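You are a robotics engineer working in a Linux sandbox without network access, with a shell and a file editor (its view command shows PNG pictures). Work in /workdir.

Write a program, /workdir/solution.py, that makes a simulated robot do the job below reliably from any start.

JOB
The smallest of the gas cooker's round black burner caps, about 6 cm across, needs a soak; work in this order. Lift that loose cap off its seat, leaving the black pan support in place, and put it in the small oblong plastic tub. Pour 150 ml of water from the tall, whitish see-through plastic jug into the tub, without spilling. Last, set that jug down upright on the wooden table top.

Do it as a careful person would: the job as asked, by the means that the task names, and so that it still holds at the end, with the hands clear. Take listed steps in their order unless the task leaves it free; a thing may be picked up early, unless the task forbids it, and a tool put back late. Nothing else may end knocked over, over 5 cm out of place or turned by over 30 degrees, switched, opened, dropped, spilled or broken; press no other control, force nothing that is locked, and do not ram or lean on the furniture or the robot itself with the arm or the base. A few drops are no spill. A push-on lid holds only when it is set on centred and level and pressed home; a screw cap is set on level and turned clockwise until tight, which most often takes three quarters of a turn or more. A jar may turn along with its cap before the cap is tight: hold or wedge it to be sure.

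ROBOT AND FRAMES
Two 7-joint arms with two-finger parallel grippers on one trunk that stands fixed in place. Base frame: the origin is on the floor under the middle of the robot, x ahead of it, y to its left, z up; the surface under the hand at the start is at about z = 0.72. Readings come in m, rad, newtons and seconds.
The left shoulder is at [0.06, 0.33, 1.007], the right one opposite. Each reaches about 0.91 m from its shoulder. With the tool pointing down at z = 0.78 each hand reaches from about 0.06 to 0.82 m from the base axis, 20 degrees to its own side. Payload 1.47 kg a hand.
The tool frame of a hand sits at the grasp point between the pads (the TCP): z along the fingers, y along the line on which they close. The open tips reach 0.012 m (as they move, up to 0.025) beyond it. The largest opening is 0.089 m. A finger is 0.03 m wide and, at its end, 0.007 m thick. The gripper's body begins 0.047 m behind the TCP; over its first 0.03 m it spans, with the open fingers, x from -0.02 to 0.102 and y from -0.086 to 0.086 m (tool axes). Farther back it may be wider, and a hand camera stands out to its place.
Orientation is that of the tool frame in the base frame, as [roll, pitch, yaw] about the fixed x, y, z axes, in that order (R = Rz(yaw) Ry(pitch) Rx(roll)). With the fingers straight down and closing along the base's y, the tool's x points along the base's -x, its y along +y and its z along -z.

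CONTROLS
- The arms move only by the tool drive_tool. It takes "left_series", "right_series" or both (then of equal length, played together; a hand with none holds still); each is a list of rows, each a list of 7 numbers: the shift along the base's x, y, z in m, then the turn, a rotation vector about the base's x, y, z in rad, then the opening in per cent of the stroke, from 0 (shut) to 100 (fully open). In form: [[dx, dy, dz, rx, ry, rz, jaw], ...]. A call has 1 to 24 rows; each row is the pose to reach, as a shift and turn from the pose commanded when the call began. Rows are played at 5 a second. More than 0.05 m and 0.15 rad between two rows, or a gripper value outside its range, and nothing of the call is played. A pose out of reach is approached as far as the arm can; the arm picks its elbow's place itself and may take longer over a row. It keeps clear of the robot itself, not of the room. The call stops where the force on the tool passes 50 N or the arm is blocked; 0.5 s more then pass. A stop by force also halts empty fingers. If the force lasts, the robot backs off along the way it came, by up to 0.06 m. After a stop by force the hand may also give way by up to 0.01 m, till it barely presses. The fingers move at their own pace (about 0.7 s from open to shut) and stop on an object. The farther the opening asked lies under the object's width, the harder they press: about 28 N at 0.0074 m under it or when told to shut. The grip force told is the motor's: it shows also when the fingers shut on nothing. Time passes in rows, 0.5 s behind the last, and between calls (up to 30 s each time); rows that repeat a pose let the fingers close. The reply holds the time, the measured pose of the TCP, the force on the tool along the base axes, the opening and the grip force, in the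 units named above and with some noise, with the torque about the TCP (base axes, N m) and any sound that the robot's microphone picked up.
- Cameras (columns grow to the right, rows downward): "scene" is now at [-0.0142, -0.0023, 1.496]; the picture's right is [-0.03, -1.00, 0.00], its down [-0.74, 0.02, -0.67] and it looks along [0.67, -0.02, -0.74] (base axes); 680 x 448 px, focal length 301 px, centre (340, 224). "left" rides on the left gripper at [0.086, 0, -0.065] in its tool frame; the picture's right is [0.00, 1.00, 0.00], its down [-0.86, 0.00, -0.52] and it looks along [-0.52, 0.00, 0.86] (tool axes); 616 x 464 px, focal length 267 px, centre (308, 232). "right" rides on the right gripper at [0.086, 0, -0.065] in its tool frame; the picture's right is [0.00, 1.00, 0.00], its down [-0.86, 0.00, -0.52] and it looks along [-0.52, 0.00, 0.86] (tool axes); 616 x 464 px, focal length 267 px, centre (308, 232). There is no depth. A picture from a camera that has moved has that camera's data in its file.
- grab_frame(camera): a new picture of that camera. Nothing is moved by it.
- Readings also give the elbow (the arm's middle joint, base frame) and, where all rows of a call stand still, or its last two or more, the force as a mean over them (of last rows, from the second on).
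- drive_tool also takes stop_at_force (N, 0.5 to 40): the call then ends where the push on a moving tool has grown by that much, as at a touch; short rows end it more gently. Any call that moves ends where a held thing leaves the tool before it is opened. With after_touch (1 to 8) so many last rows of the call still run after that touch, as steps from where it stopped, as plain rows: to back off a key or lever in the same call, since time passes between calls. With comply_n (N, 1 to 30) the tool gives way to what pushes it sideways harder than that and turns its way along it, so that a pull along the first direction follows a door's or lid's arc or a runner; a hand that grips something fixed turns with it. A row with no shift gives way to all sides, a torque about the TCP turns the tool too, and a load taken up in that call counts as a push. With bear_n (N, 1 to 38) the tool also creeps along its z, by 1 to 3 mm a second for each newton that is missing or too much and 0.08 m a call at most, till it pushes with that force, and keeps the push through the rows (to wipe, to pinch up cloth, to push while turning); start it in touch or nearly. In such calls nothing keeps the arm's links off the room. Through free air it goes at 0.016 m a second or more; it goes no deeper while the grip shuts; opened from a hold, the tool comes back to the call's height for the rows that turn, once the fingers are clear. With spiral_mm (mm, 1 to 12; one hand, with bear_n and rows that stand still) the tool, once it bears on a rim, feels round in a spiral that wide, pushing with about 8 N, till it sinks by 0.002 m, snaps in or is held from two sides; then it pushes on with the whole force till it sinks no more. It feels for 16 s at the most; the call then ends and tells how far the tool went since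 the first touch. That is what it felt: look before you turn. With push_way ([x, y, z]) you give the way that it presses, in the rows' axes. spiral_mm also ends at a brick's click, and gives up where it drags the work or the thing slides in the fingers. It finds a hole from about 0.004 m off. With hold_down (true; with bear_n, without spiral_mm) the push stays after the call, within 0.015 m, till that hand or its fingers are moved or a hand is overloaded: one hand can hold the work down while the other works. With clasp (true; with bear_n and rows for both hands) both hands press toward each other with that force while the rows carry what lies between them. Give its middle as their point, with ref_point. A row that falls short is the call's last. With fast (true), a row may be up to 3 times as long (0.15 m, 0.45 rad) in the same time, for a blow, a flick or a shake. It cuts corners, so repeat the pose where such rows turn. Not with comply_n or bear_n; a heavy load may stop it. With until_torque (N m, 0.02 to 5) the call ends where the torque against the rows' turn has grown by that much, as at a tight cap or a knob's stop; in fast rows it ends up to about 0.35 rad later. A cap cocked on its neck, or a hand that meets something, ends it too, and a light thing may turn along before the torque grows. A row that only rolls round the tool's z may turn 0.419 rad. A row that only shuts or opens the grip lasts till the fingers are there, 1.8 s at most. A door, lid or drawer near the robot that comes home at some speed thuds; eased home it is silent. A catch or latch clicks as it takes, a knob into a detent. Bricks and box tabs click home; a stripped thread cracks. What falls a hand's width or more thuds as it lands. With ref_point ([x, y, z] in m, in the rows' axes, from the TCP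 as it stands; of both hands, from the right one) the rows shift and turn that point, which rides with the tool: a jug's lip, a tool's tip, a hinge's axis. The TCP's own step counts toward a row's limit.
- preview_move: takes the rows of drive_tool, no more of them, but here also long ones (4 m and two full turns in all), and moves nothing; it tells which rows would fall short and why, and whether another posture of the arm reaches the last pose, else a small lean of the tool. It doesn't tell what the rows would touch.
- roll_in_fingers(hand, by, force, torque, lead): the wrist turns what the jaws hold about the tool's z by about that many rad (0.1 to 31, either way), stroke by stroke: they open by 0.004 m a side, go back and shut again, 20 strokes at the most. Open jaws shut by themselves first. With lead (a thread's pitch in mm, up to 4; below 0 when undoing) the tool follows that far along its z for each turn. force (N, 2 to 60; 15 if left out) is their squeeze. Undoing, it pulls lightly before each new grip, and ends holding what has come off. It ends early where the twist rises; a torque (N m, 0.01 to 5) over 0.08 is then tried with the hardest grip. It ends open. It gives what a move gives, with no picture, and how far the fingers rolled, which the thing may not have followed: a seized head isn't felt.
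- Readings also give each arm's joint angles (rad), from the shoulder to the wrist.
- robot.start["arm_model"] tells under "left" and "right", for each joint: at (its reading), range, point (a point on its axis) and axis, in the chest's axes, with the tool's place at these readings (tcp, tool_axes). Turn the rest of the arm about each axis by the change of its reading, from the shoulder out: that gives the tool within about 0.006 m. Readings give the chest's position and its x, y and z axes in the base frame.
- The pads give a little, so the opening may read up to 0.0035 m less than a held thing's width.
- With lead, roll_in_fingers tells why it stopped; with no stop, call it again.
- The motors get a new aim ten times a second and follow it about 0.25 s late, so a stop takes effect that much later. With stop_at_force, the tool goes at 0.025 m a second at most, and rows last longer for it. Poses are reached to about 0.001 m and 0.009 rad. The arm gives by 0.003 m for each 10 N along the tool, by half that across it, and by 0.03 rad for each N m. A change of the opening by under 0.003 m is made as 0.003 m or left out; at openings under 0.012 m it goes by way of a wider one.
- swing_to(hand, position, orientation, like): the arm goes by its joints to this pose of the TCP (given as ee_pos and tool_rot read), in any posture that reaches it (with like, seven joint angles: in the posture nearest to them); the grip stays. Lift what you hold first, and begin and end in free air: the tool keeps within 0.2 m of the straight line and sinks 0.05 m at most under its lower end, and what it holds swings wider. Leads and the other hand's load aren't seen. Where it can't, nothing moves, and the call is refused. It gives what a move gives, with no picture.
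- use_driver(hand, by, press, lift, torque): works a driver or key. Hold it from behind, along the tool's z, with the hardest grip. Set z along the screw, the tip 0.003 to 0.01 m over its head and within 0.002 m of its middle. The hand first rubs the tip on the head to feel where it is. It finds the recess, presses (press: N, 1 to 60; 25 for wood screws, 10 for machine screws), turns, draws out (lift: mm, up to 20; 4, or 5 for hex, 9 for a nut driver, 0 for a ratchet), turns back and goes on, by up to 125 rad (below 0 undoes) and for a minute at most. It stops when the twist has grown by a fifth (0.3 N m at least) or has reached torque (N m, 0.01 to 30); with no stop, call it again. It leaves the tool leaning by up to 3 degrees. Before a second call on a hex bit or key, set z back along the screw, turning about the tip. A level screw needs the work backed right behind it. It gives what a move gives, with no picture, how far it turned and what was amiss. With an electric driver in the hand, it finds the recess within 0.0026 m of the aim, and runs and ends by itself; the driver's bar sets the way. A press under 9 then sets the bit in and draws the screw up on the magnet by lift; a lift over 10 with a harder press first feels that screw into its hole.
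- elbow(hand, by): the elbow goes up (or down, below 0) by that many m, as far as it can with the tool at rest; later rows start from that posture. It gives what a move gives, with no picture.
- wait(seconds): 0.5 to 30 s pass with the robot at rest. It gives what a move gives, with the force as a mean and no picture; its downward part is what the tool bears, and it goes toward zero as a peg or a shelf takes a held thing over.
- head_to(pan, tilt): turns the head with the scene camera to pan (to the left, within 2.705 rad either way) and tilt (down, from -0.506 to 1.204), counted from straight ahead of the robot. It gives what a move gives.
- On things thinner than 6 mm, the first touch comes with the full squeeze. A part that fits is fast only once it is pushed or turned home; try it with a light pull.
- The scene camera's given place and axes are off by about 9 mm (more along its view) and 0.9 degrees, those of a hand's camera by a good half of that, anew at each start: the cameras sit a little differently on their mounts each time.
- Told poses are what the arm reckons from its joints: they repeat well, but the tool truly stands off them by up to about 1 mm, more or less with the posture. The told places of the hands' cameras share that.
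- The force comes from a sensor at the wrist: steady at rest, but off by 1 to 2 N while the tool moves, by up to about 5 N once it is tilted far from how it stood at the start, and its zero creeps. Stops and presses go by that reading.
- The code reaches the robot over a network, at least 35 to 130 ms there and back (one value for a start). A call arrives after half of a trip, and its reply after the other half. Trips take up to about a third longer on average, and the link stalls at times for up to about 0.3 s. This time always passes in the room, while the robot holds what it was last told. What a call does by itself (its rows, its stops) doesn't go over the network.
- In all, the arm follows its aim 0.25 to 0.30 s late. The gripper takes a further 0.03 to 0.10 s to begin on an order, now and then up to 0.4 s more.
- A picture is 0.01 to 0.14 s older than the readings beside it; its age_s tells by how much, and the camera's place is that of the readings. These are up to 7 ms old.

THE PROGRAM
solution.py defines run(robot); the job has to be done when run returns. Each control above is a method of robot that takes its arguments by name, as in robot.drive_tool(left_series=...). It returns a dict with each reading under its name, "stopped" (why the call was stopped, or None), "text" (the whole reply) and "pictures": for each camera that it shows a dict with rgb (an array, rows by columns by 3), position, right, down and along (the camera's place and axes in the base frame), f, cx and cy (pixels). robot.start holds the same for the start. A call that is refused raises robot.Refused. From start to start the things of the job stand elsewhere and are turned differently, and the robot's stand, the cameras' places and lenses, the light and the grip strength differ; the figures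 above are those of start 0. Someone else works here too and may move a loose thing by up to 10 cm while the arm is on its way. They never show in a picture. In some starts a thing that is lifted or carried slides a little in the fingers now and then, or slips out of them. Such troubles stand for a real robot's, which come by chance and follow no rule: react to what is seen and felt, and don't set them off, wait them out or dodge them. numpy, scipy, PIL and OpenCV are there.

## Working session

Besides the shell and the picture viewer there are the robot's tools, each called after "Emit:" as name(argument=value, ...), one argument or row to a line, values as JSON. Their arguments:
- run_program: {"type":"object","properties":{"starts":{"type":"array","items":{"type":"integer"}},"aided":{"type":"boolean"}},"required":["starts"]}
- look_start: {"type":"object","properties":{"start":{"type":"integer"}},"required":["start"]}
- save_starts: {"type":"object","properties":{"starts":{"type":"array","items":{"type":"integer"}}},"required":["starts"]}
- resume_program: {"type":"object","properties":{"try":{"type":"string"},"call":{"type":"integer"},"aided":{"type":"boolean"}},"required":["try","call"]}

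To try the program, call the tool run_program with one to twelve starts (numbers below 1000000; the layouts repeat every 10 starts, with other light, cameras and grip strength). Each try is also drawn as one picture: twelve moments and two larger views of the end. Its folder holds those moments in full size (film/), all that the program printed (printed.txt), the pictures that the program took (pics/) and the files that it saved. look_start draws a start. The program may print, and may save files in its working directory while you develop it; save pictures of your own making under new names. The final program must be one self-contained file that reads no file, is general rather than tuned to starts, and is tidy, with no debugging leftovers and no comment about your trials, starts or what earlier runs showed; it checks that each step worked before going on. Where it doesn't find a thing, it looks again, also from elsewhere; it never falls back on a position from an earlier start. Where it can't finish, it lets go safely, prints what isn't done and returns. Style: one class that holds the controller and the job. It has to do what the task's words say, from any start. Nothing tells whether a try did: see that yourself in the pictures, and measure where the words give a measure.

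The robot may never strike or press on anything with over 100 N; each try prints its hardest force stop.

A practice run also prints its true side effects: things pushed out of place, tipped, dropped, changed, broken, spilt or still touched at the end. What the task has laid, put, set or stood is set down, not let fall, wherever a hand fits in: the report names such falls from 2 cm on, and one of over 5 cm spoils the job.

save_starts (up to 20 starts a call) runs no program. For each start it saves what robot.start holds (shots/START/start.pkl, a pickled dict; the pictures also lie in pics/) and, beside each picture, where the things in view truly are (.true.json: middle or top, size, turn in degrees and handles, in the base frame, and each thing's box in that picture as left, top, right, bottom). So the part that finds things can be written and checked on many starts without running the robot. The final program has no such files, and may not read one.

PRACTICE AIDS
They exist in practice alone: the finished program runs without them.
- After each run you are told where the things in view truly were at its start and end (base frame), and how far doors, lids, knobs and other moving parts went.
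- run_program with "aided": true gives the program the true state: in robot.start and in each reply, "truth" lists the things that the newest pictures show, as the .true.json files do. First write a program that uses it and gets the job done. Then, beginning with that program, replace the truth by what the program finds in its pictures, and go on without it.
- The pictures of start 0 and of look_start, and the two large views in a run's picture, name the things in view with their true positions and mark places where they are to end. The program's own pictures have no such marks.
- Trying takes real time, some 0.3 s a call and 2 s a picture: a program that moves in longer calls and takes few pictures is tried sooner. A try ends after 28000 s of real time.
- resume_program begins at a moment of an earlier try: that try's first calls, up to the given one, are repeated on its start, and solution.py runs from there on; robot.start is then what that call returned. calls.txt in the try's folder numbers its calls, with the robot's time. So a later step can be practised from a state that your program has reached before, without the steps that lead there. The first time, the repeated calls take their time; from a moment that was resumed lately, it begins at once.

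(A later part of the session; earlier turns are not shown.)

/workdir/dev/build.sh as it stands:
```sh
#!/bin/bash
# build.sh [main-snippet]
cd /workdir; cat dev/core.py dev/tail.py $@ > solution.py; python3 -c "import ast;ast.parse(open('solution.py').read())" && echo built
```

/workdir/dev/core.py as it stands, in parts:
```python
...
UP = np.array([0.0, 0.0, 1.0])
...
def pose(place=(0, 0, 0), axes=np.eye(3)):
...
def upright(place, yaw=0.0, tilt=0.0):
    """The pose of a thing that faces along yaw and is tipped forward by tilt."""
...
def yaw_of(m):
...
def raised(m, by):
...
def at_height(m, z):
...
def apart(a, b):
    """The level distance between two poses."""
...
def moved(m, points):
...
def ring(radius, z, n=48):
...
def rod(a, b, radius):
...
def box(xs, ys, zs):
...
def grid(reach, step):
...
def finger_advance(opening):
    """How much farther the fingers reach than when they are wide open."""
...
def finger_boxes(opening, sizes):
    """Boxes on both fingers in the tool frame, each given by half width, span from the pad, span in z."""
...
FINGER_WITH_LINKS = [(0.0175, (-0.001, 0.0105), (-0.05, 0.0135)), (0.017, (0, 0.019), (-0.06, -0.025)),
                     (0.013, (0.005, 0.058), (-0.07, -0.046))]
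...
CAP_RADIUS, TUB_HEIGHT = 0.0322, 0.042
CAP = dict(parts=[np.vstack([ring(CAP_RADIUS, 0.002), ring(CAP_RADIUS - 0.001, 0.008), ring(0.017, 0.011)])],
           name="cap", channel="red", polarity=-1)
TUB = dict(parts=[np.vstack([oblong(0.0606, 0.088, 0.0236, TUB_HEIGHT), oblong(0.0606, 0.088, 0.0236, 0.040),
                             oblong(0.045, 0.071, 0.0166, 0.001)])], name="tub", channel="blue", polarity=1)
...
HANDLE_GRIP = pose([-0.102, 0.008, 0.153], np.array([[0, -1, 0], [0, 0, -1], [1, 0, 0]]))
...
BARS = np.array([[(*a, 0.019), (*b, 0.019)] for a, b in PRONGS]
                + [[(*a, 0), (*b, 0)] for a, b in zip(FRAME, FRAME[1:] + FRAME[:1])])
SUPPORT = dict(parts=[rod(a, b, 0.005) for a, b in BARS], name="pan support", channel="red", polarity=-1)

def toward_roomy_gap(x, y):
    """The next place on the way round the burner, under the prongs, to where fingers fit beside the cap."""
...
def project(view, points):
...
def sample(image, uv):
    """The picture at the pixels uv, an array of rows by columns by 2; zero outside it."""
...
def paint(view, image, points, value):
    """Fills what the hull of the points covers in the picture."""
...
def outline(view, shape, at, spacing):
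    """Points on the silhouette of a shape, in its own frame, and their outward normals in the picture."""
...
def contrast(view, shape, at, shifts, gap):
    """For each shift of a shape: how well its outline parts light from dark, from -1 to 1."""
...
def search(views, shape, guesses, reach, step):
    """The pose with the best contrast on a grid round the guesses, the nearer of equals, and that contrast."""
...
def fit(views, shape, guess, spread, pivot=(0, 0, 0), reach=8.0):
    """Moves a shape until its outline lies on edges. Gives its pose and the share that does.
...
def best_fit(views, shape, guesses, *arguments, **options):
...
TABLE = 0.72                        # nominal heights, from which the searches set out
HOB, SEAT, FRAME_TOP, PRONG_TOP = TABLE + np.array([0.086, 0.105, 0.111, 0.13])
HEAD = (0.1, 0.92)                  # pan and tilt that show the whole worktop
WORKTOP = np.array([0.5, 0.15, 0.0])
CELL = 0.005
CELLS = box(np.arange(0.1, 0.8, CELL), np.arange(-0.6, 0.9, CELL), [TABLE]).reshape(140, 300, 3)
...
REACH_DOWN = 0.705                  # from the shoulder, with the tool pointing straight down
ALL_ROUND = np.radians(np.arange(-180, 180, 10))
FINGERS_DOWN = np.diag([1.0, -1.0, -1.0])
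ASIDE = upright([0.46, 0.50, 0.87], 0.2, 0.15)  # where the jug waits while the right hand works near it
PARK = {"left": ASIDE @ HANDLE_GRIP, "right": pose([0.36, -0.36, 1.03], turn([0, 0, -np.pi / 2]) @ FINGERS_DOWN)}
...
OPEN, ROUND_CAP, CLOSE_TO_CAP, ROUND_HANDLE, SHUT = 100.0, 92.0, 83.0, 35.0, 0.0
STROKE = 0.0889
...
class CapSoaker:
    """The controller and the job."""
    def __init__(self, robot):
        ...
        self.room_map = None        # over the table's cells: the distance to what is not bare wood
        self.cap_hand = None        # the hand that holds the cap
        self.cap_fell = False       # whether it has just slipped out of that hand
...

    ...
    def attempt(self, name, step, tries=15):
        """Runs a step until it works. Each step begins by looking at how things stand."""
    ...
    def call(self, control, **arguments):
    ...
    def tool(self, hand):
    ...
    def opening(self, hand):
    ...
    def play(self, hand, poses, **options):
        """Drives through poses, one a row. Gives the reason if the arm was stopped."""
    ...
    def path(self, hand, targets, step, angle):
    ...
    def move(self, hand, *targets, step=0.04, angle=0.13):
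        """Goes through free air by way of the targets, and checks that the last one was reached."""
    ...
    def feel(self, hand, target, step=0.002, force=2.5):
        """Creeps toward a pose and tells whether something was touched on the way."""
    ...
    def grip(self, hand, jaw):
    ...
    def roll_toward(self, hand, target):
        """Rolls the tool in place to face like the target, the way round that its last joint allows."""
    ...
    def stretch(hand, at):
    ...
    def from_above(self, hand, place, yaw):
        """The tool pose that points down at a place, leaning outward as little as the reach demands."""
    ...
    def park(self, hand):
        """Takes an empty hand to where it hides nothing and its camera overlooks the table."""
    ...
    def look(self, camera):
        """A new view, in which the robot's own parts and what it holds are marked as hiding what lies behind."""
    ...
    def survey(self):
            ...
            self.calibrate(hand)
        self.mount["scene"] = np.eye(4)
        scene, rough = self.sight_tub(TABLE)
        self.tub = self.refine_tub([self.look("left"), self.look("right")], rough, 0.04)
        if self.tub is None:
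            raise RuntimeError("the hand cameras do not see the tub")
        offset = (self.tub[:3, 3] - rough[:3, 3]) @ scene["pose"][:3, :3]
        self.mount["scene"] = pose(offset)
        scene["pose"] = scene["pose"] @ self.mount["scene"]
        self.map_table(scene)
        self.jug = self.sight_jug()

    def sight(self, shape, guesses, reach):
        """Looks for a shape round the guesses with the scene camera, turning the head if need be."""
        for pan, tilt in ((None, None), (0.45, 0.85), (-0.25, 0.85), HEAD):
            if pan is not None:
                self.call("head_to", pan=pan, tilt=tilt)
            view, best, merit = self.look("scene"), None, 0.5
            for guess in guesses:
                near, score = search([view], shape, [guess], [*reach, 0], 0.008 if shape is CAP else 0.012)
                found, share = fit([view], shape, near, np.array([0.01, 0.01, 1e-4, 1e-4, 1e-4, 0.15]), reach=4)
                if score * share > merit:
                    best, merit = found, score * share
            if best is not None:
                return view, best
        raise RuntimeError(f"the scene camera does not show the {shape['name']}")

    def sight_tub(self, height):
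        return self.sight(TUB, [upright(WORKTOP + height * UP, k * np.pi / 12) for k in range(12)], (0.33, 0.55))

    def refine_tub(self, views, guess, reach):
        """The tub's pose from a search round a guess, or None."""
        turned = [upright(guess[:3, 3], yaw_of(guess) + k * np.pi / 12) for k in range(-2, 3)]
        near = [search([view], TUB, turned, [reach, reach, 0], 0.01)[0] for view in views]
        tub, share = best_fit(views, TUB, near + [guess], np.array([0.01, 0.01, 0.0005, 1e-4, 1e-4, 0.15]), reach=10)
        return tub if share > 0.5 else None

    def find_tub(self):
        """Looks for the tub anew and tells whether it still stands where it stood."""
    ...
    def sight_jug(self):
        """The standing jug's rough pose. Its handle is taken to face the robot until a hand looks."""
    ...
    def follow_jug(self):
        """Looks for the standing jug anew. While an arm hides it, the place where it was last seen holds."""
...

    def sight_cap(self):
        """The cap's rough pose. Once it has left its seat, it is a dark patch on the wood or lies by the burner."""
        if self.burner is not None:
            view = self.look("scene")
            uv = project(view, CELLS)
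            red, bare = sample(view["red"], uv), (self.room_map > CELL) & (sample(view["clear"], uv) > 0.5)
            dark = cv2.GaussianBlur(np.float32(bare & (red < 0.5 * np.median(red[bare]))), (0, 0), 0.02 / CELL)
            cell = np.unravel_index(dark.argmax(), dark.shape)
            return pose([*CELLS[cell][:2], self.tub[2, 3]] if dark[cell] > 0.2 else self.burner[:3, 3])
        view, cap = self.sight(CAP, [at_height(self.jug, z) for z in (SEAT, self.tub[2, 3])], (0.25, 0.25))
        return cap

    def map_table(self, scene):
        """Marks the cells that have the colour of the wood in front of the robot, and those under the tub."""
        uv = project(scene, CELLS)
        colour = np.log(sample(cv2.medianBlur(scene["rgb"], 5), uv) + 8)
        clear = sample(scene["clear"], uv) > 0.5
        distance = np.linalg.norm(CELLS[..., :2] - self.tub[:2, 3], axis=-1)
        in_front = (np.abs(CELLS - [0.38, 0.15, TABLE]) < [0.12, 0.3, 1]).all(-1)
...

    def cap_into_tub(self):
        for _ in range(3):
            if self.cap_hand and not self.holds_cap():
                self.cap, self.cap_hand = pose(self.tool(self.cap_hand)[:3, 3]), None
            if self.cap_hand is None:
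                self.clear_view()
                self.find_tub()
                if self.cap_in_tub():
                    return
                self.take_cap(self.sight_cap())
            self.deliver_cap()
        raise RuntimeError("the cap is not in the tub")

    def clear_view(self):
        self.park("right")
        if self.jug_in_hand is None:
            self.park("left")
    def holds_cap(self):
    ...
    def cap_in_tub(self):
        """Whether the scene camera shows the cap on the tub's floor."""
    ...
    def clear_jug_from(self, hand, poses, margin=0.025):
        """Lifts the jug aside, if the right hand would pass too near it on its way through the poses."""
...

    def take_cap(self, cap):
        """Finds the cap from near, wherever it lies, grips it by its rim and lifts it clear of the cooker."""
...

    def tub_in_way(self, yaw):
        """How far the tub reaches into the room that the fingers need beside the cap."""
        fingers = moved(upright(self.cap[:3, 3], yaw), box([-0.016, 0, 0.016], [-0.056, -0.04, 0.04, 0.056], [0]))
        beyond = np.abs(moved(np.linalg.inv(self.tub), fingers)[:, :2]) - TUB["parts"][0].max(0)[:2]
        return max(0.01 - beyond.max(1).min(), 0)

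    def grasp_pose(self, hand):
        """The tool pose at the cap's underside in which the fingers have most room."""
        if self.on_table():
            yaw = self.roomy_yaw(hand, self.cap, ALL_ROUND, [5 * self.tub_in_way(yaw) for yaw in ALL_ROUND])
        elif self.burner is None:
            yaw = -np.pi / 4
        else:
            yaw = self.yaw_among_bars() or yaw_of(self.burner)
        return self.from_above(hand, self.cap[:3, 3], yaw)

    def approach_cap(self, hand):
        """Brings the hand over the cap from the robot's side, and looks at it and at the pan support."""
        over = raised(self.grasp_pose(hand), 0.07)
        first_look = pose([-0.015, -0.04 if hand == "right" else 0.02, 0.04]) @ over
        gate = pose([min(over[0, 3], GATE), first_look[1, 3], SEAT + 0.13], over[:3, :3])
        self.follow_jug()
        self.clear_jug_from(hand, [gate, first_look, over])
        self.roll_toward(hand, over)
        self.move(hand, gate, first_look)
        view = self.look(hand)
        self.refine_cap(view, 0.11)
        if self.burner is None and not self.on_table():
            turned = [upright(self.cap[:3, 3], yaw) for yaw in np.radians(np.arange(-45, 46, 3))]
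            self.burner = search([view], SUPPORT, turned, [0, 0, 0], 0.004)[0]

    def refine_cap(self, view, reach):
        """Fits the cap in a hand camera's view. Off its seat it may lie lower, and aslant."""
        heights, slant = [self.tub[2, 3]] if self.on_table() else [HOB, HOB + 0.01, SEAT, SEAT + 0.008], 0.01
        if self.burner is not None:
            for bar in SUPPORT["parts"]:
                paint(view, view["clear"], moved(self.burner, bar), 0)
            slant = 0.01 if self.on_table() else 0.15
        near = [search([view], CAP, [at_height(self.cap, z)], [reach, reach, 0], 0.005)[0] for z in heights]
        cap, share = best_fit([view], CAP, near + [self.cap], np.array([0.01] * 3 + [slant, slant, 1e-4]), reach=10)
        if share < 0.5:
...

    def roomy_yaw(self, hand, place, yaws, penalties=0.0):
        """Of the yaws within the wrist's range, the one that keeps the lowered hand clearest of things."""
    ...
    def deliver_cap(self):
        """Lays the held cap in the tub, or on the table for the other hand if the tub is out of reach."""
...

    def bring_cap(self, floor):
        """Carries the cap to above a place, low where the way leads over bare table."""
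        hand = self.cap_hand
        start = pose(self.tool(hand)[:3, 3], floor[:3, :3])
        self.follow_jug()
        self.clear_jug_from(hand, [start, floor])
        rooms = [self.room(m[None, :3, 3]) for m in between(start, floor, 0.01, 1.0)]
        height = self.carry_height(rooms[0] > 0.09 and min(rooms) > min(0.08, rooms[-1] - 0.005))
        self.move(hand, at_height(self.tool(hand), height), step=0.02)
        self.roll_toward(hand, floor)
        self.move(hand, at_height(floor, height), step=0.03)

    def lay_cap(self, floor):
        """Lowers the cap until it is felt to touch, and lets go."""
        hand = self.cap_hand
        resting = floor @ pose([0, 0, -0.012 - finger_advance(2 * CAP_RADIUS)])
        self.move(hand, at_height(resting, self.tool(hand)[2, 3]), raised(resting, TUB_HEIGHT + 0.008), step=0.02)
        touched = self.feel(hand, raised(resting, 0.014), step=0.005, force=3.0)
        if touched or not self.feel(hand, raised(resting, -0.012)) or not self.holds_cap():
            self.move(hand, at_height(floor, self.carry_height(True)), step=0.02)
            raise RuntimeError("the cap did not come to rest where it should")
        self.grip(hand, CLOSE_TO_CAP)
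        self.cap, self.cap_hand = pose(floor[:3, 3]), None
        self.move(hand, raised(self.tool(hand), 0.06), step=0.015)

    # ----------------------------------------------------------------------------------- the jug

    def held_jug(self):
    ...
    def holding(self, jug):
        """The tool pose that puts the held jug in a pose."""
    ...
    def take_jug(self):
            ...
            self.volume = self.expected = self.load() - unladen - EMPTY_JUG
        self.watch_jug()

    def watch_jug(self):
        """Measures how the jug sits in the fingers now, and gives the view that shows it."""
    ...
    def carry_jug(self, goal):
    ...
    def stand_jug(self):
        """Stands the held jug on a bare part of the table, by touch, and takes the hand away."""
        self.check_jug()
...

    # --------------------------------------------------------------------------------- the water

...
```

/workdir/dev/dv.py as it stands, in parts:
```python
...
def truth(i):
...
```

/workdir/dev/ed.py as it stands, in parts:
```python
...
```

View /workdir/dev/m.png

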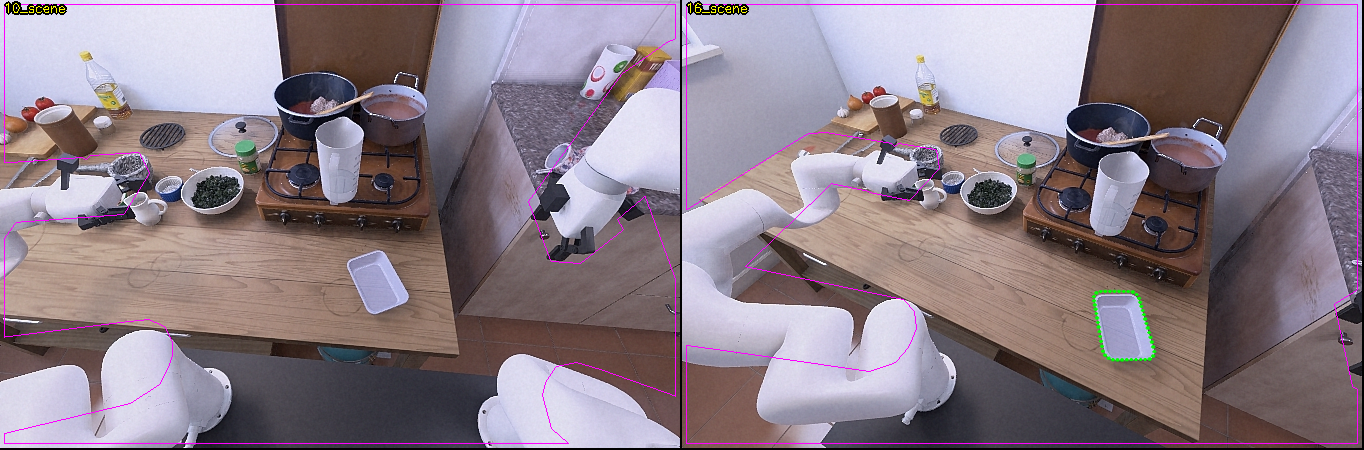

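```bash
cd /workdir && python3 - <<'E'
import sys; sys.path.insert(0,'/workdir/dev')
from show import *
import glob
for f in sorted(glob.glob('/workdir/runs/01[012]_*/log.pkl'))+sorted(glob.glob('/workdir/runs/009_*/log.pkl')):
    L=load(f); ids=[v['id'] for v in L['views'] if v['camera']=='scene']
    if not ids: continue
    v=getview(L,ids[0]); v['pose']=v['pose']
    t=v['truth'].get('clear plastic tub')
    if not t: continue
    R=[]
    for k in range(12):
        near,score=search([v],TUB,[upright(WORKTOP+TABLE*UP,k*np.pi/12)],[.33,.55,0],.012)
        m,sh=fit([v],TUB,near,np.array([0.01,0.01,1e-4,1e-4,1e-4,0.15]),reach=4)
        s2=contrast(v,TUB,m,np.zeros((1,3)),0.004)[0]
        R.append((score*sh,score,sh,s2,np.linalg.norm(m[:2,3]-t['centre'][:2])))
    R=np.array(R); ok=R[:,4]<.04
    print(f[14:25],R[ok][R[ok][:,0].argmax()].round(2) if ok.any() else None, R[~ok][R[~ok][:,0].argmax()].round(2) if (~ok).any() else None)
E
```

```text
010_start2/ [0.81 0.88 0.92 0.93 0.02] [0.3  0.61 0.49 0.6  0.05]
010_start3/ [0.98 0.98 1.   1.   0.01] [0.3  0.62 0.49 0.59 0.41]
011_start10 [1.   1.   1.   1.   0.02] [0.29 0.59 0.49 0.56 0.38]
011_start11 [0.82 0.82 1.   1.   0.02] [0.31 0.6  0.52 0.58 0.47]
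011_start15 [0.94 0.94 1.   1.   0.  ] [0.35 0.62 0.57 0.61 0.56]
011_start16 [0.98 1.   0.98 1.   0.03] [0.36 0.61 0.59 0.61 0.3 ]
011_start18 [0.92 0.98 0.94 1.   0.01] [0.33 0.6  0.56 0.58 0.4 ]
012_start20 [1.   1.   1.   1.   0.02] [0.29 0.6  0.49 0.59 0.41]
012_start21 [0.87 0.87 1.   1.   0.01] [0.36 0.63 0.57 0.62 0.48]
012_start22 [0.76 0.86 0.88 0.92 0.01] [0.3  0.6  0.5  0.59 0.44]
012_start25 [0.94 0.94 1.   1.   0.  ] [0.3  0.59 0.5  0.57 0.54]
012_start26 [1.   1.   1.   1.   0.02] [0.4  0.63 0.64 0.62 0.35]
012_start28 [0.47 0.91 0.51 0.86 0.02] [0.25 0.58 0.43 0.57 0.38]
009_start2/ [0.83 0.86 0.97 0.94 0.02] [0.34 0.6  0.57 0.55 0.05]
009_start3/ [0.97 0.97 1.   1.   0.01] [0.31 0.62 0.51 0.59 0.41]
009_start4/ [1. 1. 1. 1. 0.] [0.32 0.62 0.51 0.62 0.3 ]
009_start5/ [1.   1.   1.   1.   0.02] [0.32 0.6  0.53 0.58 0.52]
009_start6/ [1.   1.   1.   1.   0.01] [0.28 0.59 0.48 0.57 0.32]
009_start7/ [1. 1. 1. 1. 0.] [0.29 0.63 0.46 0.61 0.3 ]
009_start8/ [1.   1.   1.   1.   0.01] [0.31 0.63 0.5  0.58 0.4 ]
009_start9/ [0.93 1.   0.93 1.   0.02] [0.35 0.63 0.56 0.62 0.28]
```

```bash
cd /workdir && python3 - <<'E'
import sys; sys.path.insert(0,'/workdir/dev')
from show import *
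L=lg('12s28'); v=getview(L,'10_scene'); ims=[];labs=[]
for k in (7,8):
    near,score=search([v],TUB,[upright(WORKTOP+TABLE*UP,k*np.pi/12)],[.33,.55,0],.012)
    for sp,re in (([0.01,0.01,1e-4,1e-4,1e-4,0.15],4),([0.01,0.01,0.02,1e-4,1e-4,0.15],4),([0.01,0.01,1e-4,1e-4,1e-4,0.15],7)):
        m,sh=fit([v],TUB,near,np.array(sp),reach=re); print(k,score,sh,m[:3,3],np.degrees(yaw_of(m)))
        im=cv2.resize(np.ascontiguousarray(v['raw'][235:330,330:425,::-1]),None,fx=4,fy=4,interpolation=cv2.INTER_NEAREST)
        p,n=outline(v,TUB,m,3)
        for q in (project(v,moved(m,p))-[330,235]+.5)*4: cv2.circle(im,tuple(map(int,q)),1,(0,255,0),-1)
        ims.append(im); labs.append('%.2f'%sh)
sheet('dev/m.png',ims,3,labs)
E
```

```text
7 0.5321469306945801 0.6 [ 0.36   -0.0507  0.72  ] 115.08285679689
7 0.5321469306945801 1.0 [ 0.3707 -0.0546  0.6917] 117.06697716298865
7 0.5321469306945801 0.6 [ 0.36   -0.0507  0.72  ] 115.12546999808394
8 0.9089611172676086 0.5142857142857142 [ 0.3607 -0.052   0.72  ] 117.18995106792222
8 0.9089611172676086 1.0 [ 0.3707 -0.0546  0.6917] 117.1809144031153
8 0.9089611172676086 0.5142857142857142 [ 0.3607 -0.052   0.72  ] 117.18928720380462
```

View /workdir/dev/m.png

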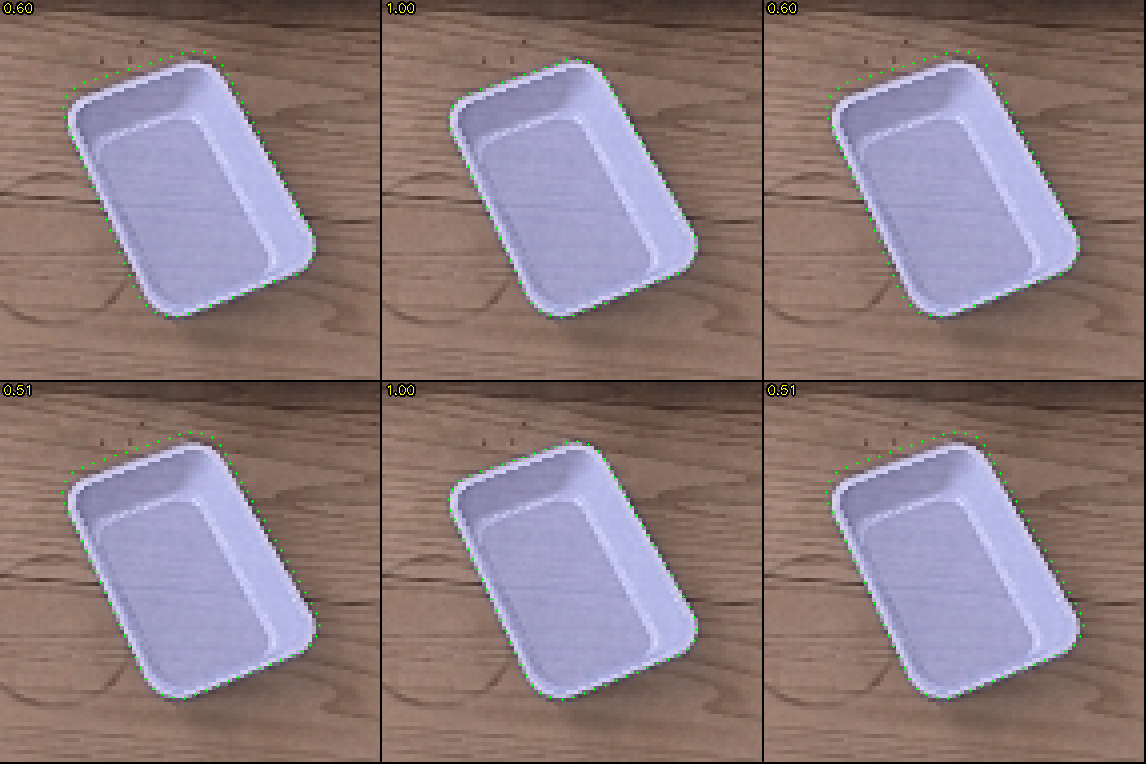

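```bash
cd /workdir && cat > dev/e6.py <<'E'
import sys; sys.path.insert(0,'/workdir/dev')
from ed import Ed
e=Ed()
e.span('''        self.mount["scene"] = np.eye(4)
        scene, rough''','    def refine_tub(','''        self.mount["scene"] = np.eye(4)
        scene, rough = self.sight_tub(TABLE, 0.02)
        self.tub = self.refine_tub([self.look("left"), self.look("right")], at_height(rough, TABLE), 0.04)
        if self.tub is None:
            raise RuntimeError("the hand cameras do not see the tub")
        self.mount["scene"] = pose((self.tub[:3, 3] - rough[:3, 3]) @ scene["pose"][:3, :3])
        self.map_table()
        self.jug = self.sight_jug()

    def overlook(self):
        self.call("head_to", pan=HEAD[0], tilt=HEAD[1])
        return self.look("scene")

    def sight(self, shape, guesses, reach, height_doubt=1e-4):
        """Looks for a shape round the guesses with the scene camera, turning the head if need be."""
        spread = np.array([0.01, 0.01, height_doubt, 1e-4, 1e-4, 0.15])
        for pan, tilt in ((None, None), (0.45, 0.85), (-0.25, 0.85), HEAD):
            if pan is not None:
                self.call("head_to", pan=pan, tilt=tilt)
            view, best, merit = self.look("scene"), None, 0.5
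            for guess in guesses:
                near, score = search([view], shape, [guess], [*reach, 0], 0.008 if shape is CAP else 0.012)
                found, share = fit([view], shape, near, spread, reach=4)
                if score * share > merit:
                    best, merit = found, score * share
            if best is not None:
                return view, best
        raise RuntimeError(f"the scene camera does not show the {shape['name']}")

    def sight_tub(self, height, doubt=1e-4):
        guesses = [upright(WORKTOP + height * UP, k * np.pi / 12) for k in range(12)]
        return self.sight(TUB, guesses, (0.33, 0.55), doubt)

''')
e.span('    def sight_cap(self):','        colour = np.log(','''    def sight_cap(self):
        """The cap's rough pose. Once moved, it is a new dark patch on the table or else lies by its burner."""
        if self.burner is None:
            return self.sight(CAP, [at_height(self.jug, z) for z in (SEAT, self.tub[2, 3])], (0.25, 0.25))[1]
        scene = self.overlook()
        uv = project(scene, CELLS)
        table = cv2.dilate(self.room_map, np.ones((17, 17), np.uint8)) > 0
        dark = table & (sample(scene["clear"], uv) > 0.5) & (sample(scene["red"], uv) < 0.55 * self.table_red)
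        patch = cv2.GaussianBlur(np.float32(dark), (0, 0), 0.02 / CELL)
        cell = np.unravel_index(patch.argmax(), patch.shape)
        return pose([*CELLS[cell][:2], self.tub[2, 3]] if patch[cell] > 0.2 else self.burner[:3, 3])

    def map_table(self):
        """Marks the cells that have the colour of the wood in front of the robot, and those under the tub."""
        scene = self.overlook()
        uv = project(scene, CELLS)
        self.table_red = sample(scene["red"] * scene["clear"], uv)
''')
e.rep('''        self.cap_hand = None        # the hand''','''        self.table_red = None       # over the same cells: how light they were at first
        self.cap_hand = None        # the hand''')
e.span('    def cap_into_tub(self):','    def clear_view(','''    def cap_into_tub(self):
        """Ends when the cap is seen in the tub. One that fell in is taken again and laid down properly."""
        for _ in range(3):
            if self.cap_hand and not self.holds_cap():
                self.cap_hand, self.cap_fell = None, True
            if self.cap_hand is None:
                self.clear_view()
                self.find_tub()
                if not self.cap_fell and self.cap_in_tub():
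                    return
                self.cap, self.cap_fell = self.sight_cap(), False
                self.take_cap()
            self.deliver_cap()
        raise RuntimeError("the cap is not in the tub")

''')
e.span('    def take_cap(self, cap):','    def tub_in_way(','''    def take_cap(self):
        """Finds the cap from near, wherever it lies, grips it by its rim and lifts it clear of the cooker."""
        hand = "right"
        if self.on_table() and self.stretch("left", self.cap) < REACH_DOWN - 0.03 and apart(self.cap, self.jug) > 0.22:
            if max(self.stretch("right", self.tub), self.stretch("right", self.cap)) > REACH_DOWN:
                hand = "left"
                self.put_jug_back()
                self.move(hand, self.from_above(hand, PARK[hand][:3, 3], -np.pi / 2))
        self.approach_cap(hand)
        for _ in range(20):
            before = self.cap
            self.hover(hand)
            self.refine_cap(self.look(hand), 0.05)
            if apart(self.cap, before) < 0.006:
                if self.on_table() or self.yaw_among_bars() is not None:
                    self.close_on_cap(hand)
                    return
                self.slide_cap(hand)
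        raise RuntimeError("the fingers find no room round the cap")

    def on_table(self):
        return self.cap[2, 3] < HOB - 0.025

    def seated(self):
        return not self.on_table() and (self.burner is None or apart(self.cap, self.burner) < 0.012)

    def floor_height(self):
        """The height of what a dropped cap lies on."""
        return self.tub[2, 3] if self.on_table() else HOB

    def bars_from(self, at):
        """How far off the z axis of a pose, along its x and y, the bars and the bare burner's edge are."""
        points = np.linspace(BARS[:, 0], BARS[:, 1], 60).reshape(-1, 3)
        if not self.seated():
            points = np.vstack([points, ring(0.022, 0)])
        return np.abs(moved(np.linalg.inv(at) @ self.burner, points)[:, :2])

    def yaw_among_bars(self):
        """The yaw with which the cap can be gripped and lifted without touching the pan support, or None."""
        def room(yaw):
            beyond = np.abs(self.bars_from(upright(self.cap[:3, 3], yaw)) - [0, 0.045]) - [0.016, 0.008]
            return np.linalg.norm(np.maximum(beyond, 0), axis=1).min() - BAR_RADIUS

        best = max(np.radians(np.arange(-120, 60, 3)), key=lambda a: min(room(a), 0.008) - 0.004 * abs(a - CAP_YAW))
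        free = np.linalg.norm(self.bars_from(self.cap), axis=1).min() > CAP_RADIUS + BAR_RADIUS - 0.001
        return best if self.seated() or (free and room(best) > 0.002 and self.cap[2, 3] < HOB + 0.007) else None

''')
e.span('    def tub_in_way(','    def roomy_yaw(','''    def tub_in_way(self, yaw):
        """How far the tub's wall reaches into the room that the fingers need beside the cap."""
        fingers = moved(upright(self.cap[:3, 3], yaw), box([-0.016, 0, 0.016], [-0.056, -0.04, 0.04, 0.056], [0]))
        beyond = np.abs(moved(np.linalg.inv(self.tub), fingers)[:, :2]) - TUB["parts"][0].max(0)[:2]
        return max(0.02 - np.abs(beyond.max(1) + 0.004).min(), 0)

    def grasp_pose(self, hand):
        """The tool pose at the cap's underside in which the fingers have most room."""
        if self.on_table():
            yaw = self.roomy_yaw(hand, self.cap, ALL_ROUND, [5 * self.tub_in_way(yaw) for yaw in ALL_ROUND])
        else:
            yaw = None if self.burner is None else self.yaw_among_bars()
        return self.from_above(hand, self.cap[:3, 3], CAP_YAW if yaw is None else yaw)

    def approach_cap(self, hand):
        """Brings the hand over the cap from the robot's side, and looks at it and at the pan support."""
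        over = raised(self.grasp_pose(hand), 0.07)
        first_look = pose([-0.015, -0.04 if hand == "right" else 0.02, 0.04]) @ over
        self.follow_jug()
        gate = pose([min(over[0, 3], self.jug[0, 3] - 0.23), first_look[1, 3], SEAT + 0.13], over[:3, :3])
        self.clear_jug_from(hand, [gate, first_look, over])
        self.roll_toward(hand, over)
        self.move(hand, gate, first_look)
        view = self.look(hand)
        self.refine_cap(view, 0.11)
        if self.burner is None and not self.on_table():
            turned = [upright(self.cap[:3, 3], yaw) for yaw in np.radians(np.arange(-45, 46, 3))]
            self.burner = search([view], SUPPORT, turned, [0, 0, 0], 0.004)[0]

    def refine_cap(self, view, reach):
        """Fits the cap in a hand camera's view. Once dropped, it may lie aslant or stand on its edge."""
        if self.on_table() and apart(self.cap, self.tub) > 0.06:
            paint(view, view["clear"], moved(self.tub, TUB["parts"][0]), 0)
        elif not self.on_table() and self.burner is not None:
            for bar in SUPPORT["parts"]:
                paint(view, view["clear"], moved(self.burner, bar), 0)
        floor = at_height(self.cap, self.floor_height())
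        flat = [floor] + [at_height(floor, SEAT)] * (not self.on_table())
        aslant = [floor @ upright(CAP_RADIUS * np.sin(tilt) * UP, yaw, tilt)
                  for tilt in (0.4, 1.0, np.pi / 2) for yaw in ALL_ROUND[::4]]
        for guesses, slant, enough in ((flat, 0.01, 0.8), (flat + aslant, 0.15, 0.5)):
            found = sorted((search([view], CAP, [m], [reach, reach, 0], 0.005) for m in guesses), key=lambda r: -r[1])
            spread = np.array([0.01] * 3 + [slant, slant, 1e-4])
            cap, share = best_fit([view], CAP, [m for m, _ in found[:5]], spread, reach=10)
            if share > enough:
                self.cap = pose(moved(cap, 0.0055 * UP) - 0.0055 * UP)
                return
        raise RuntimeError("the hand camera does not show the cap")

    def hover(self, hand):
        """Holds the open fingers over the cap, with the jug out of the way there and on the way out."""
        grasp = self.grasp_pose(hand)
        self.clear_jug_from(hand, [self.tool(hand), grasp] + self.way_out(hand, grasp) * self.seated(), 0.012)
        self.roll_toward(hand, grasp)
        self.jaw[hand] = ROUND_CAP if self.on_table() or self.seated() else CLOSE_TO_CAP
        top = 2 * self.cap[2, 3] - self.floor_height() + 0.011
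        self.move(hand, at_height(grasp, 0.036 + max(top, self.tub[2, 3] + 0.03 if self.on_table() else PRONG_TOP)))

    def slide_cap(self, hand):
        """Slides the cap toward a roomy gap with the shut fingertips on it, as far as the bars let them go."""
        place = self.cap[:3, 3]
        goal = moved(self.burner, toward_roomy_gap(*moved(np.linalg.inv(self.burner), place)[:2]))
        shift = (goal - place) * [1, 1, 0]
        axes = max((self.from_above(hand, p, CAP_YAW)[:3, :3] for p in (place, goal)), key=lambda m: m[2, 2])

        def share(offset):
            way = [pose(place + offset + k * shift, axes) for k in np.linspace(0, 1, 21)]
            free = [np.linalg.norm(self.bars_from(m), axis=1).min() > BAR_RADIUS + 0.018 for m in way]
            return (np.cumprod(free).sum() - 1) / 20

        offsets = [d + 0.011 * UP for d in grid([0.027, 0.027, 0], 0.003) if np.linalg.norm(d) < 0.028]
        offset = max(offsets, key=lambda d: np.linalg.norm(shift) * share(d) - 0.4 * np.linalg.norm(d[:2]))
        if share(offset) <= 0:
            raise RuntimeError("the fingertips do not get at the cap")
        shift *= share(offset)
        top = pose(place + offset, axes) @ pose([0, 0, -0.012 - finger_advance(0)])
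        above = at_height(top, self.tool(hand)[2, 3])
        self.clear_jug_from(hand, [above, pose(shift) @ above], 0.012)
        self.grip(hand, SHUT)
        self.move(hand, above, step=0.015)
        if self.feel(hand, raised(top, -0.02), step=0.004, force=2.0):
            self.play(hand, self.path(hand, [pose(shift) @ self.tool(hand)], 0.003, 0.1), bear_n=4.0)
            self.cap = at_height(pose(place + shift), HOB)
        self.move(hand, at_height(self.tool(hand), above[2, 3]), step=0.015)

    def close_on_cap(self, hand):
        """Lowers the fingers past the cap's rim, as far as what it lies on lets them, shuts them and lifts."""
        grasp = self.grasp_pose(hand)
        advance = finger_advance(2 * CAP_RADIUS) - finger_advance(self.opening(hand))
        grasp = grasp @ pose([0, 0, 0.006 + CAP_RADIUS * abs(grasp[2, 1]) - 0.012 - finger_advance(2 * CAP_RADIUS)])
        self.move(hand, at_height(grasp, 0.025 + (self.tub[2, 3] + 0.035 if self.on_table() else PRONG_TOP)))
        if self.feel(hand, grasp if self.seated() else at_height(grasp, self.floor_height() + 0.008), step=0.003):
            if self.tool(hand)[2, 3] > grasp[2, 3] + 0.008:
                self.move(hand, raised(grasp, 0.08), step=0.015)
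                raise RuntimeError("the fingers met something beside the cap")
            self.move(hand, raised(self.tool(hand), advance))
        self.grip(hand, SHUT)
        self.cap_hand = hand
        if not self.holds_cap():
            self.cap_hand = None
            self.grip(hand, CLOSE_TO_CAP)
            raise RuntimeError("the fingers did not close on the cap")
        lifted = at_height(self.tool(hand), self.carry_height(self.on_table()))
        self.move(hand, raised(self.tool(hand), 0.008), raised(self.tool(hand), 0.016), lifted, step=0.009)
        if not self.on_table():
            self.move(hand, *self.way_out(hand, lifted), step=0.03)

    def way_out(self, hand, start):
        """The way off the cooker, with the hand's flat side to the jug, and down toward the table."""
        x, y, _ = self.burner[:3, 3]
        lane, high = max(start[1, 3], y + 0.004), self.carry_height(False)
        places = [(start[0, 3], lane, high), (x - 0.2, lane, high), (x - 0.28, lane - 0.035, self.carry_height(True))]
        return [self.from_above(hand, place, -np.pi / 2) for place in places]

    def carry_height(self, over_table):
        """The height of the tool that carries the cap just clear of the tub, or of the pan support."""
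        return 0.031 + (self.tub[2, 3] + TUB_HEIGHT if over_table else PRONG_TOP)

''')
e.span('    def bring_cap(self, floor):','    # ----------------------------------------------------------------------------------- the jug','''    def bring_cap(self, floor):
        """Carries the cap low over the table to above a place, turning it where the hand has room."""
        hand, height = self.cap_hand, self.carry_height(True)
        start = at_height(self.tool(hand), height)
        if self.burner is not None:
            start[0, 3] = min(start[0, 3], self.burner[0, 3] - 0.25)
        self.follow_jug()
        self.clear_jug_from(hand, [start, pose(start[:3, 3], floor[:3, :3]), floor])
        self.move(hand, start, step=0.02)
        self.roll_toward(hand, floor)
        self.move(hand, at_height(floor, height), step=0.03)

    def lay_cap(self, floor):
        """Lowers the cap until it is felt to touch, and lets go."""
        hand = self.cap_hand
        resting = floor @ pose([0, 0, -0.012 - finger_advance(2 * CAP_RADIUS)])
        self.move(hand, at_height(resting, self.tool(hand)[2, 3]), raised(resting, TUB_HEIGHT + 0.007), step=0.02)
        touched = self.feel(hand, raised(resting, 0.026), step=0.005, force=3.0)
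        if touched or not self.feel(hand, raised(resting, -0.012)) or not self.holds_cap():
            self.move(hand, at_height(floor, self.carry_height(True)), step=0.02)
            raise RuntimeError("the cap did not come to rest where it should")
        self.grip(hand, CLOSE_TO_CAP)
        self.cap, self.cap_hand = pose(floor[:3, 3]), None
        self.move(hand, raised(self.tool(hand), 0.06), step=0.015)

''')
e.span('''        self.watch_jug()
        self.carry_jug(raised(goal, 0.014))''','    # --------------------------------------------------------------------------------- the water','''        self.lower_jug(goal)

    def put_jug_back(self):
        """Frees the left hand by standing the jug where it was taken from."""
        if self.jug_in_hand is not None:
            self.carry_jug(raised(self.jug, 0.04))
            self.lower_jug(self.jug)
            self.park("left")

    def lower_jug(self, goal):
        """Lowers the jug until it is felt to stand, lets go and takes the hand away."""
        self.watch_jug()
        self.carry_jug(raised(goal, 0.014))
        if not self.feel("left", self.holding(raised(goal, -0.015)), step=0.0015, force=2.0):
            self.carry_jug(raised(goal, 0.08))
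            raise RuntimeError("the jug did not come to rest")
        self.jug = upright(self.held_jug()[:3, 3], yaw_of(self.held_jug()))
        self.grip("left", ROUND_HANDLE)
        self.jug_in_hand = None
        free = self.jug @ pose([0, 0, -0.002]) @ HANDLE_GRIP
        self.move("left", free, free @ pose([0, 0, -0.07]), step=0.01)

''')
e.rep('"""Stands the held jug on a bare part of the table, by touch, and takes the hand away."""','"""Stands the held jug on a bare part of the table."""')
e.rep('''SUPPORT = dict(parts=[rod(a, b, 0.005) for''','''BAR_RADIUS = 0.005
SUPPORT = dict(parts=[rod(a, b, BAR_RADIUS) for''')
e.rep('''ASIDE = upright(''','''CAP_YAW = -np.pi / 4                # the fingers close between the prongs, the hand's flat side to the jug
ASIDE = upright(''')
e.save()
E
python3 dev/e6.py; cat > dev/x_drop.py <<'E'

def _main(me):
    """Practice of the recovery: the jaws are opened on the way out, then the program picks the cap up again."""
    rng = np.random.default_rng(int(abs(me.state["left_ee_pos"][0] * 1e4 + me.state["right_ee_pos"][1] * 3e4)) + int(me.brightest["left"].sum()) % 1000)
    me.attempt("survey", me.survey)
    def regain():
        if me.cap_hand and not me.holds_cap():
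            me.cap_hand = None
        if me.cap_hand is None:
            me.clear_view(); me.find_tub()
            me.cap = me.sight_cap(); me.take_cap()
    for cycle in range(_CYCLES):
        ok = me.attempt("regain", regain, tries=4)
        _p("END cycle", cycle, ok, me.cap_hand)
        if not ok or me.cap_hand != "right" or cycle == _CYCLES - 1: break
        h = "right"
        me.cap = pose(me.burner[:3, 3])
        start = at_height(me.grasp_pose(h), me.carry_height(False))
        way = me.way_out(h, start)
        try:
            me.move(h, at_height(me.tool(h), me.carry_height(False)), step=0.01)
            me.roll_toward(h, way[1])
            me.move(h, way[1], way[0], start, step=0.03)
        except RuntimeError:
            continue
        poses = me.path(h, way, 0.03, 0.13)
        rows = me.rows(h, me.tool(h), poses)
        k = int(rng.integers(5, 13))
        for r in rows[k:]: r[6] = 100.0
        me.call("drive_tool", right_series=rows[:min(k + 4, 14)]); me.jaw[h] = OPEN
        me.look("scene"); me.look(h)
        t = me.robot.truth["small burner cap"]
        _p("END dropped at x %.3f" % (poses[k][0, 3] - me.burner[0, 3]), (np.array(t["centre"]) - me.burner[:3, 3]).round(3), "tilt", t.get("tilt"))
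_CYCLES = 4
E
dev/build.sh dev/x_drop.py
cat > dev/t_ref.py <<'E'
import sys; sys.path.insert(0,'/workdir/dev')
from show import *
import glob,time
BUR={0:(0.701,-0.112),7:(0.701,-0.112),9:(0.701,-0.112),2:(0.701,-0.012),6:(0.751,-0.062)}
for f in sorted(sum([glob.glob(f'/workdir/runs/{r}_*/log.pkl') for r in sys.argv[1:]],[])):
    L=load(f); st=int(f.split('start')[1].split('/')[0]); b=BUR.get(st%10,(0.701,-0.062))
    for n,name,pk in L['snaps']:
        if name!='refine_cap': continue
        vs=[v for v in L['views'] if v['id'].split('_')[0]==str(n) and v['camera']!='scene']
        if not vs: continue
        v=getview(L,vs[0]['id']); t=v['truth'].get('small burner cap')
        d=pickle.loads(pk); s=CapSoaker.__new__(CapSoaker); s.__dict__.update(d)
        if apart(s.cap,pose(t['centre']))>.13: continue
        v['clear']=np.zeros_like(v['clear']); v['clear'][4:-4,4:-4]=1; h=v['camera']; tool=toolof(v['state'],h)
        for part in finger_boxes(min(v['state'][h+'_opening'],STROKE),FINGER_WITH_LINKS)+[box([0,.03],[-.09,.09],[-.047])]: paint(v,v['clear'],moved(tool,part),0)
        t0=time.time()
        try: s.refine_cap(v,0.11 if v['pose'][2,3]-s.cap[2,3]>.15 else .05); r=((s.cap[:3,3]+[0,0,.0055]-t['centre'])*1000).round(1)
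        except RuntimeError as e: r='FAIL'
        if t['tilt']!=0 or t['centre'][2]!=.83 or isinstance(r,str) or abs(r).max()>3: print(f[14:25],v['id'],(np.array(t['centre'])-[*b,.825]).round(3),t['tilt'],r,'%.1fs'%(time.time()-t0))
E
python3 dev/t_ref.py 012 011
```

```text
built
011_start10 23_right [0.    0.    0.005] 0 [ 1.2 -1.4  3.3] 0.1s
011_start18 23_right [0.    0.    0.005] 0 [ 0.6 -1.1  3.5] 0.1s
011_start18 44_right [-0.04  -0.052 -0.014] 180 [-0.5 -0.7  0.7] 0.0s
011_start18 46_right [-0.04  -0.052 -0.014] 180 [ 0.  -0.5  0.6] 0.0s
011_start18 54_right [-0.046 -0.05  -0.014] 180 [-0.4 -0.5  1.1] 0.0s
011_start18 68_right [-0.046 -0.05  -0.014] 180 [0.2 0.4 0. ] 0.0s
011_start18 70_right [-0.046 -0.05  -0.014] 180 [-0.9 -1.   1.1] 0.0s
012_start20 46_right [-0.006  0.002  0.009] 6 [ 0.9 -1.2  2. ] 0.0s
012_start20 72_right [-0.006  0.002  0.009] 6 [ 1.  -1.9  2.1] 0.0s
012_start20 75_right [-0.006  0.002  0.009] 6 [0.8 0.1 1.2] 0.1s
012_start20 97_right [-0.055  0.042 -0.014] 180 [ 0.5  0.4 -0.5] 0.0s
012_start20 99_right [-0.055  0.042 -0.014] 180 [-1.   0.3 -2.2] 0.0s
012_start20 107_right [-0.051  0.053 -0.014] 180 [-0.2 -0.4 -1.9] 0.0s
012_start20 127_right [-0.336  0.041 -0.1  ] 0 [0.1 1.3 3. ] 0.0s
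012_start20 129_right [-0.336  0.041 -0.1  ] 0 [0.2 2.1 2.6] 0.0s
012_start20 139_right [-0.336  0.041 -0.1  ] 0 [0.2 1.  3.3] 0.0s
012_start20 141_right [-0.336  0.041 -0.1  ] 0 [0.3 2.4 2.7] 0.0s
012_start20 151_right [-0.336  0.041 -0.1  ] 0 [0.1 1.1 3. ] 0.0s
012_start20 153_right [-0.336  0.041 -0.1  ] 0 [0.4 2.6 2.8] 0.0s
012_start21 47_right [-0.264  0.03  -0.1  ] 180 [-0.6  0.9 -2.5] 0.0s
012_start21 49_right [-0.264  0.03  -0.1  ] 180 [-0.1  0.5 -1.8] 0.0s
012_start22 62_right [-0.08   0.019  0.017] 19 [ 2.3 -2.  -1.9] 0.2s
012_start22 64_right [-0.08   0.019  0.017] 19 [-32.2   1.3 -19.9] 0.1s
012_start22 71_right [-0.061  0.024 -0.014] 0 [-0.2  0.7  0.4] 0.0s
012_start22 73_right [-0.061  0.024 -0.014] 0 [0.9 0.9 2.5] 0.1s
012_start22 81_right [-0.069  0.048 -0.014] 0 [-0.   1.3  2.5] 0.1s
012_start22 89_right [-0.053  0.054 -0.014] 0 [-2.   0.5 -0.9] 0.0s
012_start22 113_right [0.003 0.005 0.009] 6 [ 4.9 -1.  -1.1] 0.2s
012_start22 116_right [0.003 0.005 0.009] 6 [ 0.3 -3.5  1.5] 0.1s
012_start22 149_left [-0.414 -0.111 -0.1  ] 180 [-0.3 -0.1 -2.4] 0.0s
012_start22 152_left [-0.414 -0.111 -0.1  ] 180 [-0.3  0.8 -2.3] 0.0s
012_start22 171_left [-0.414 -0.111 -0.1  ] 180 [-0.1  0.  -2.4] 0.0s
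012_start22 174_left [-0.414 -0.111 -0.1  ] 180 [-0.1  0.6 -2.3] 0.0s
012_start25 23_right [0.    0.    0.005] 0 [ 0.7 -0.8  3.6] 0.1s
012_start25 46_right [ 0.001 -0.004  0.008] 5 [0.  0.6 1.6] 0.2s
012_start25 48_right [ 0.001 -0.004  0.008] 5 [ 0.5 -0.1  2.1] 0.1s
012_start25 93_right [-0.049  0.032  0.013] 90 [-1.6  2.7 -1.8] 0.2s
012_start25 109_right [-0.049  0.032  0.013] 90 FAIL 0.2s
012_start25 125_right [-0.049  0.032  0.013] 90 [-1.8  2.9 -2.3] 0.2s
012_start28 70_right [ 0.019 -0.054 -0.006] 22 [ 0.7 -0.4  1.4] 0.2s
012_start28 72_right [ 0.019 -0.054 -0.006] 22 [ 0.8 -0.3  1.4] 0.1s
012_start28 91_right [ 0.023 -0.058 -0.014] 0 [ 0.8 -3.8  7.8] 0.2s
012_start28 93_right [ 0.023 -0.058 -0.014] 0 [-0.8  0.  -0.9] 0.0s
012_start28 111_right [ 0.046 -0.061 -0.014] 0 [ 0.3 -5.7 12.4] 0.2s
012_start28 113_right [ 0.046 -0.061 -0.014] 0 [-1.   0.2 -0.8] 0.0s
```

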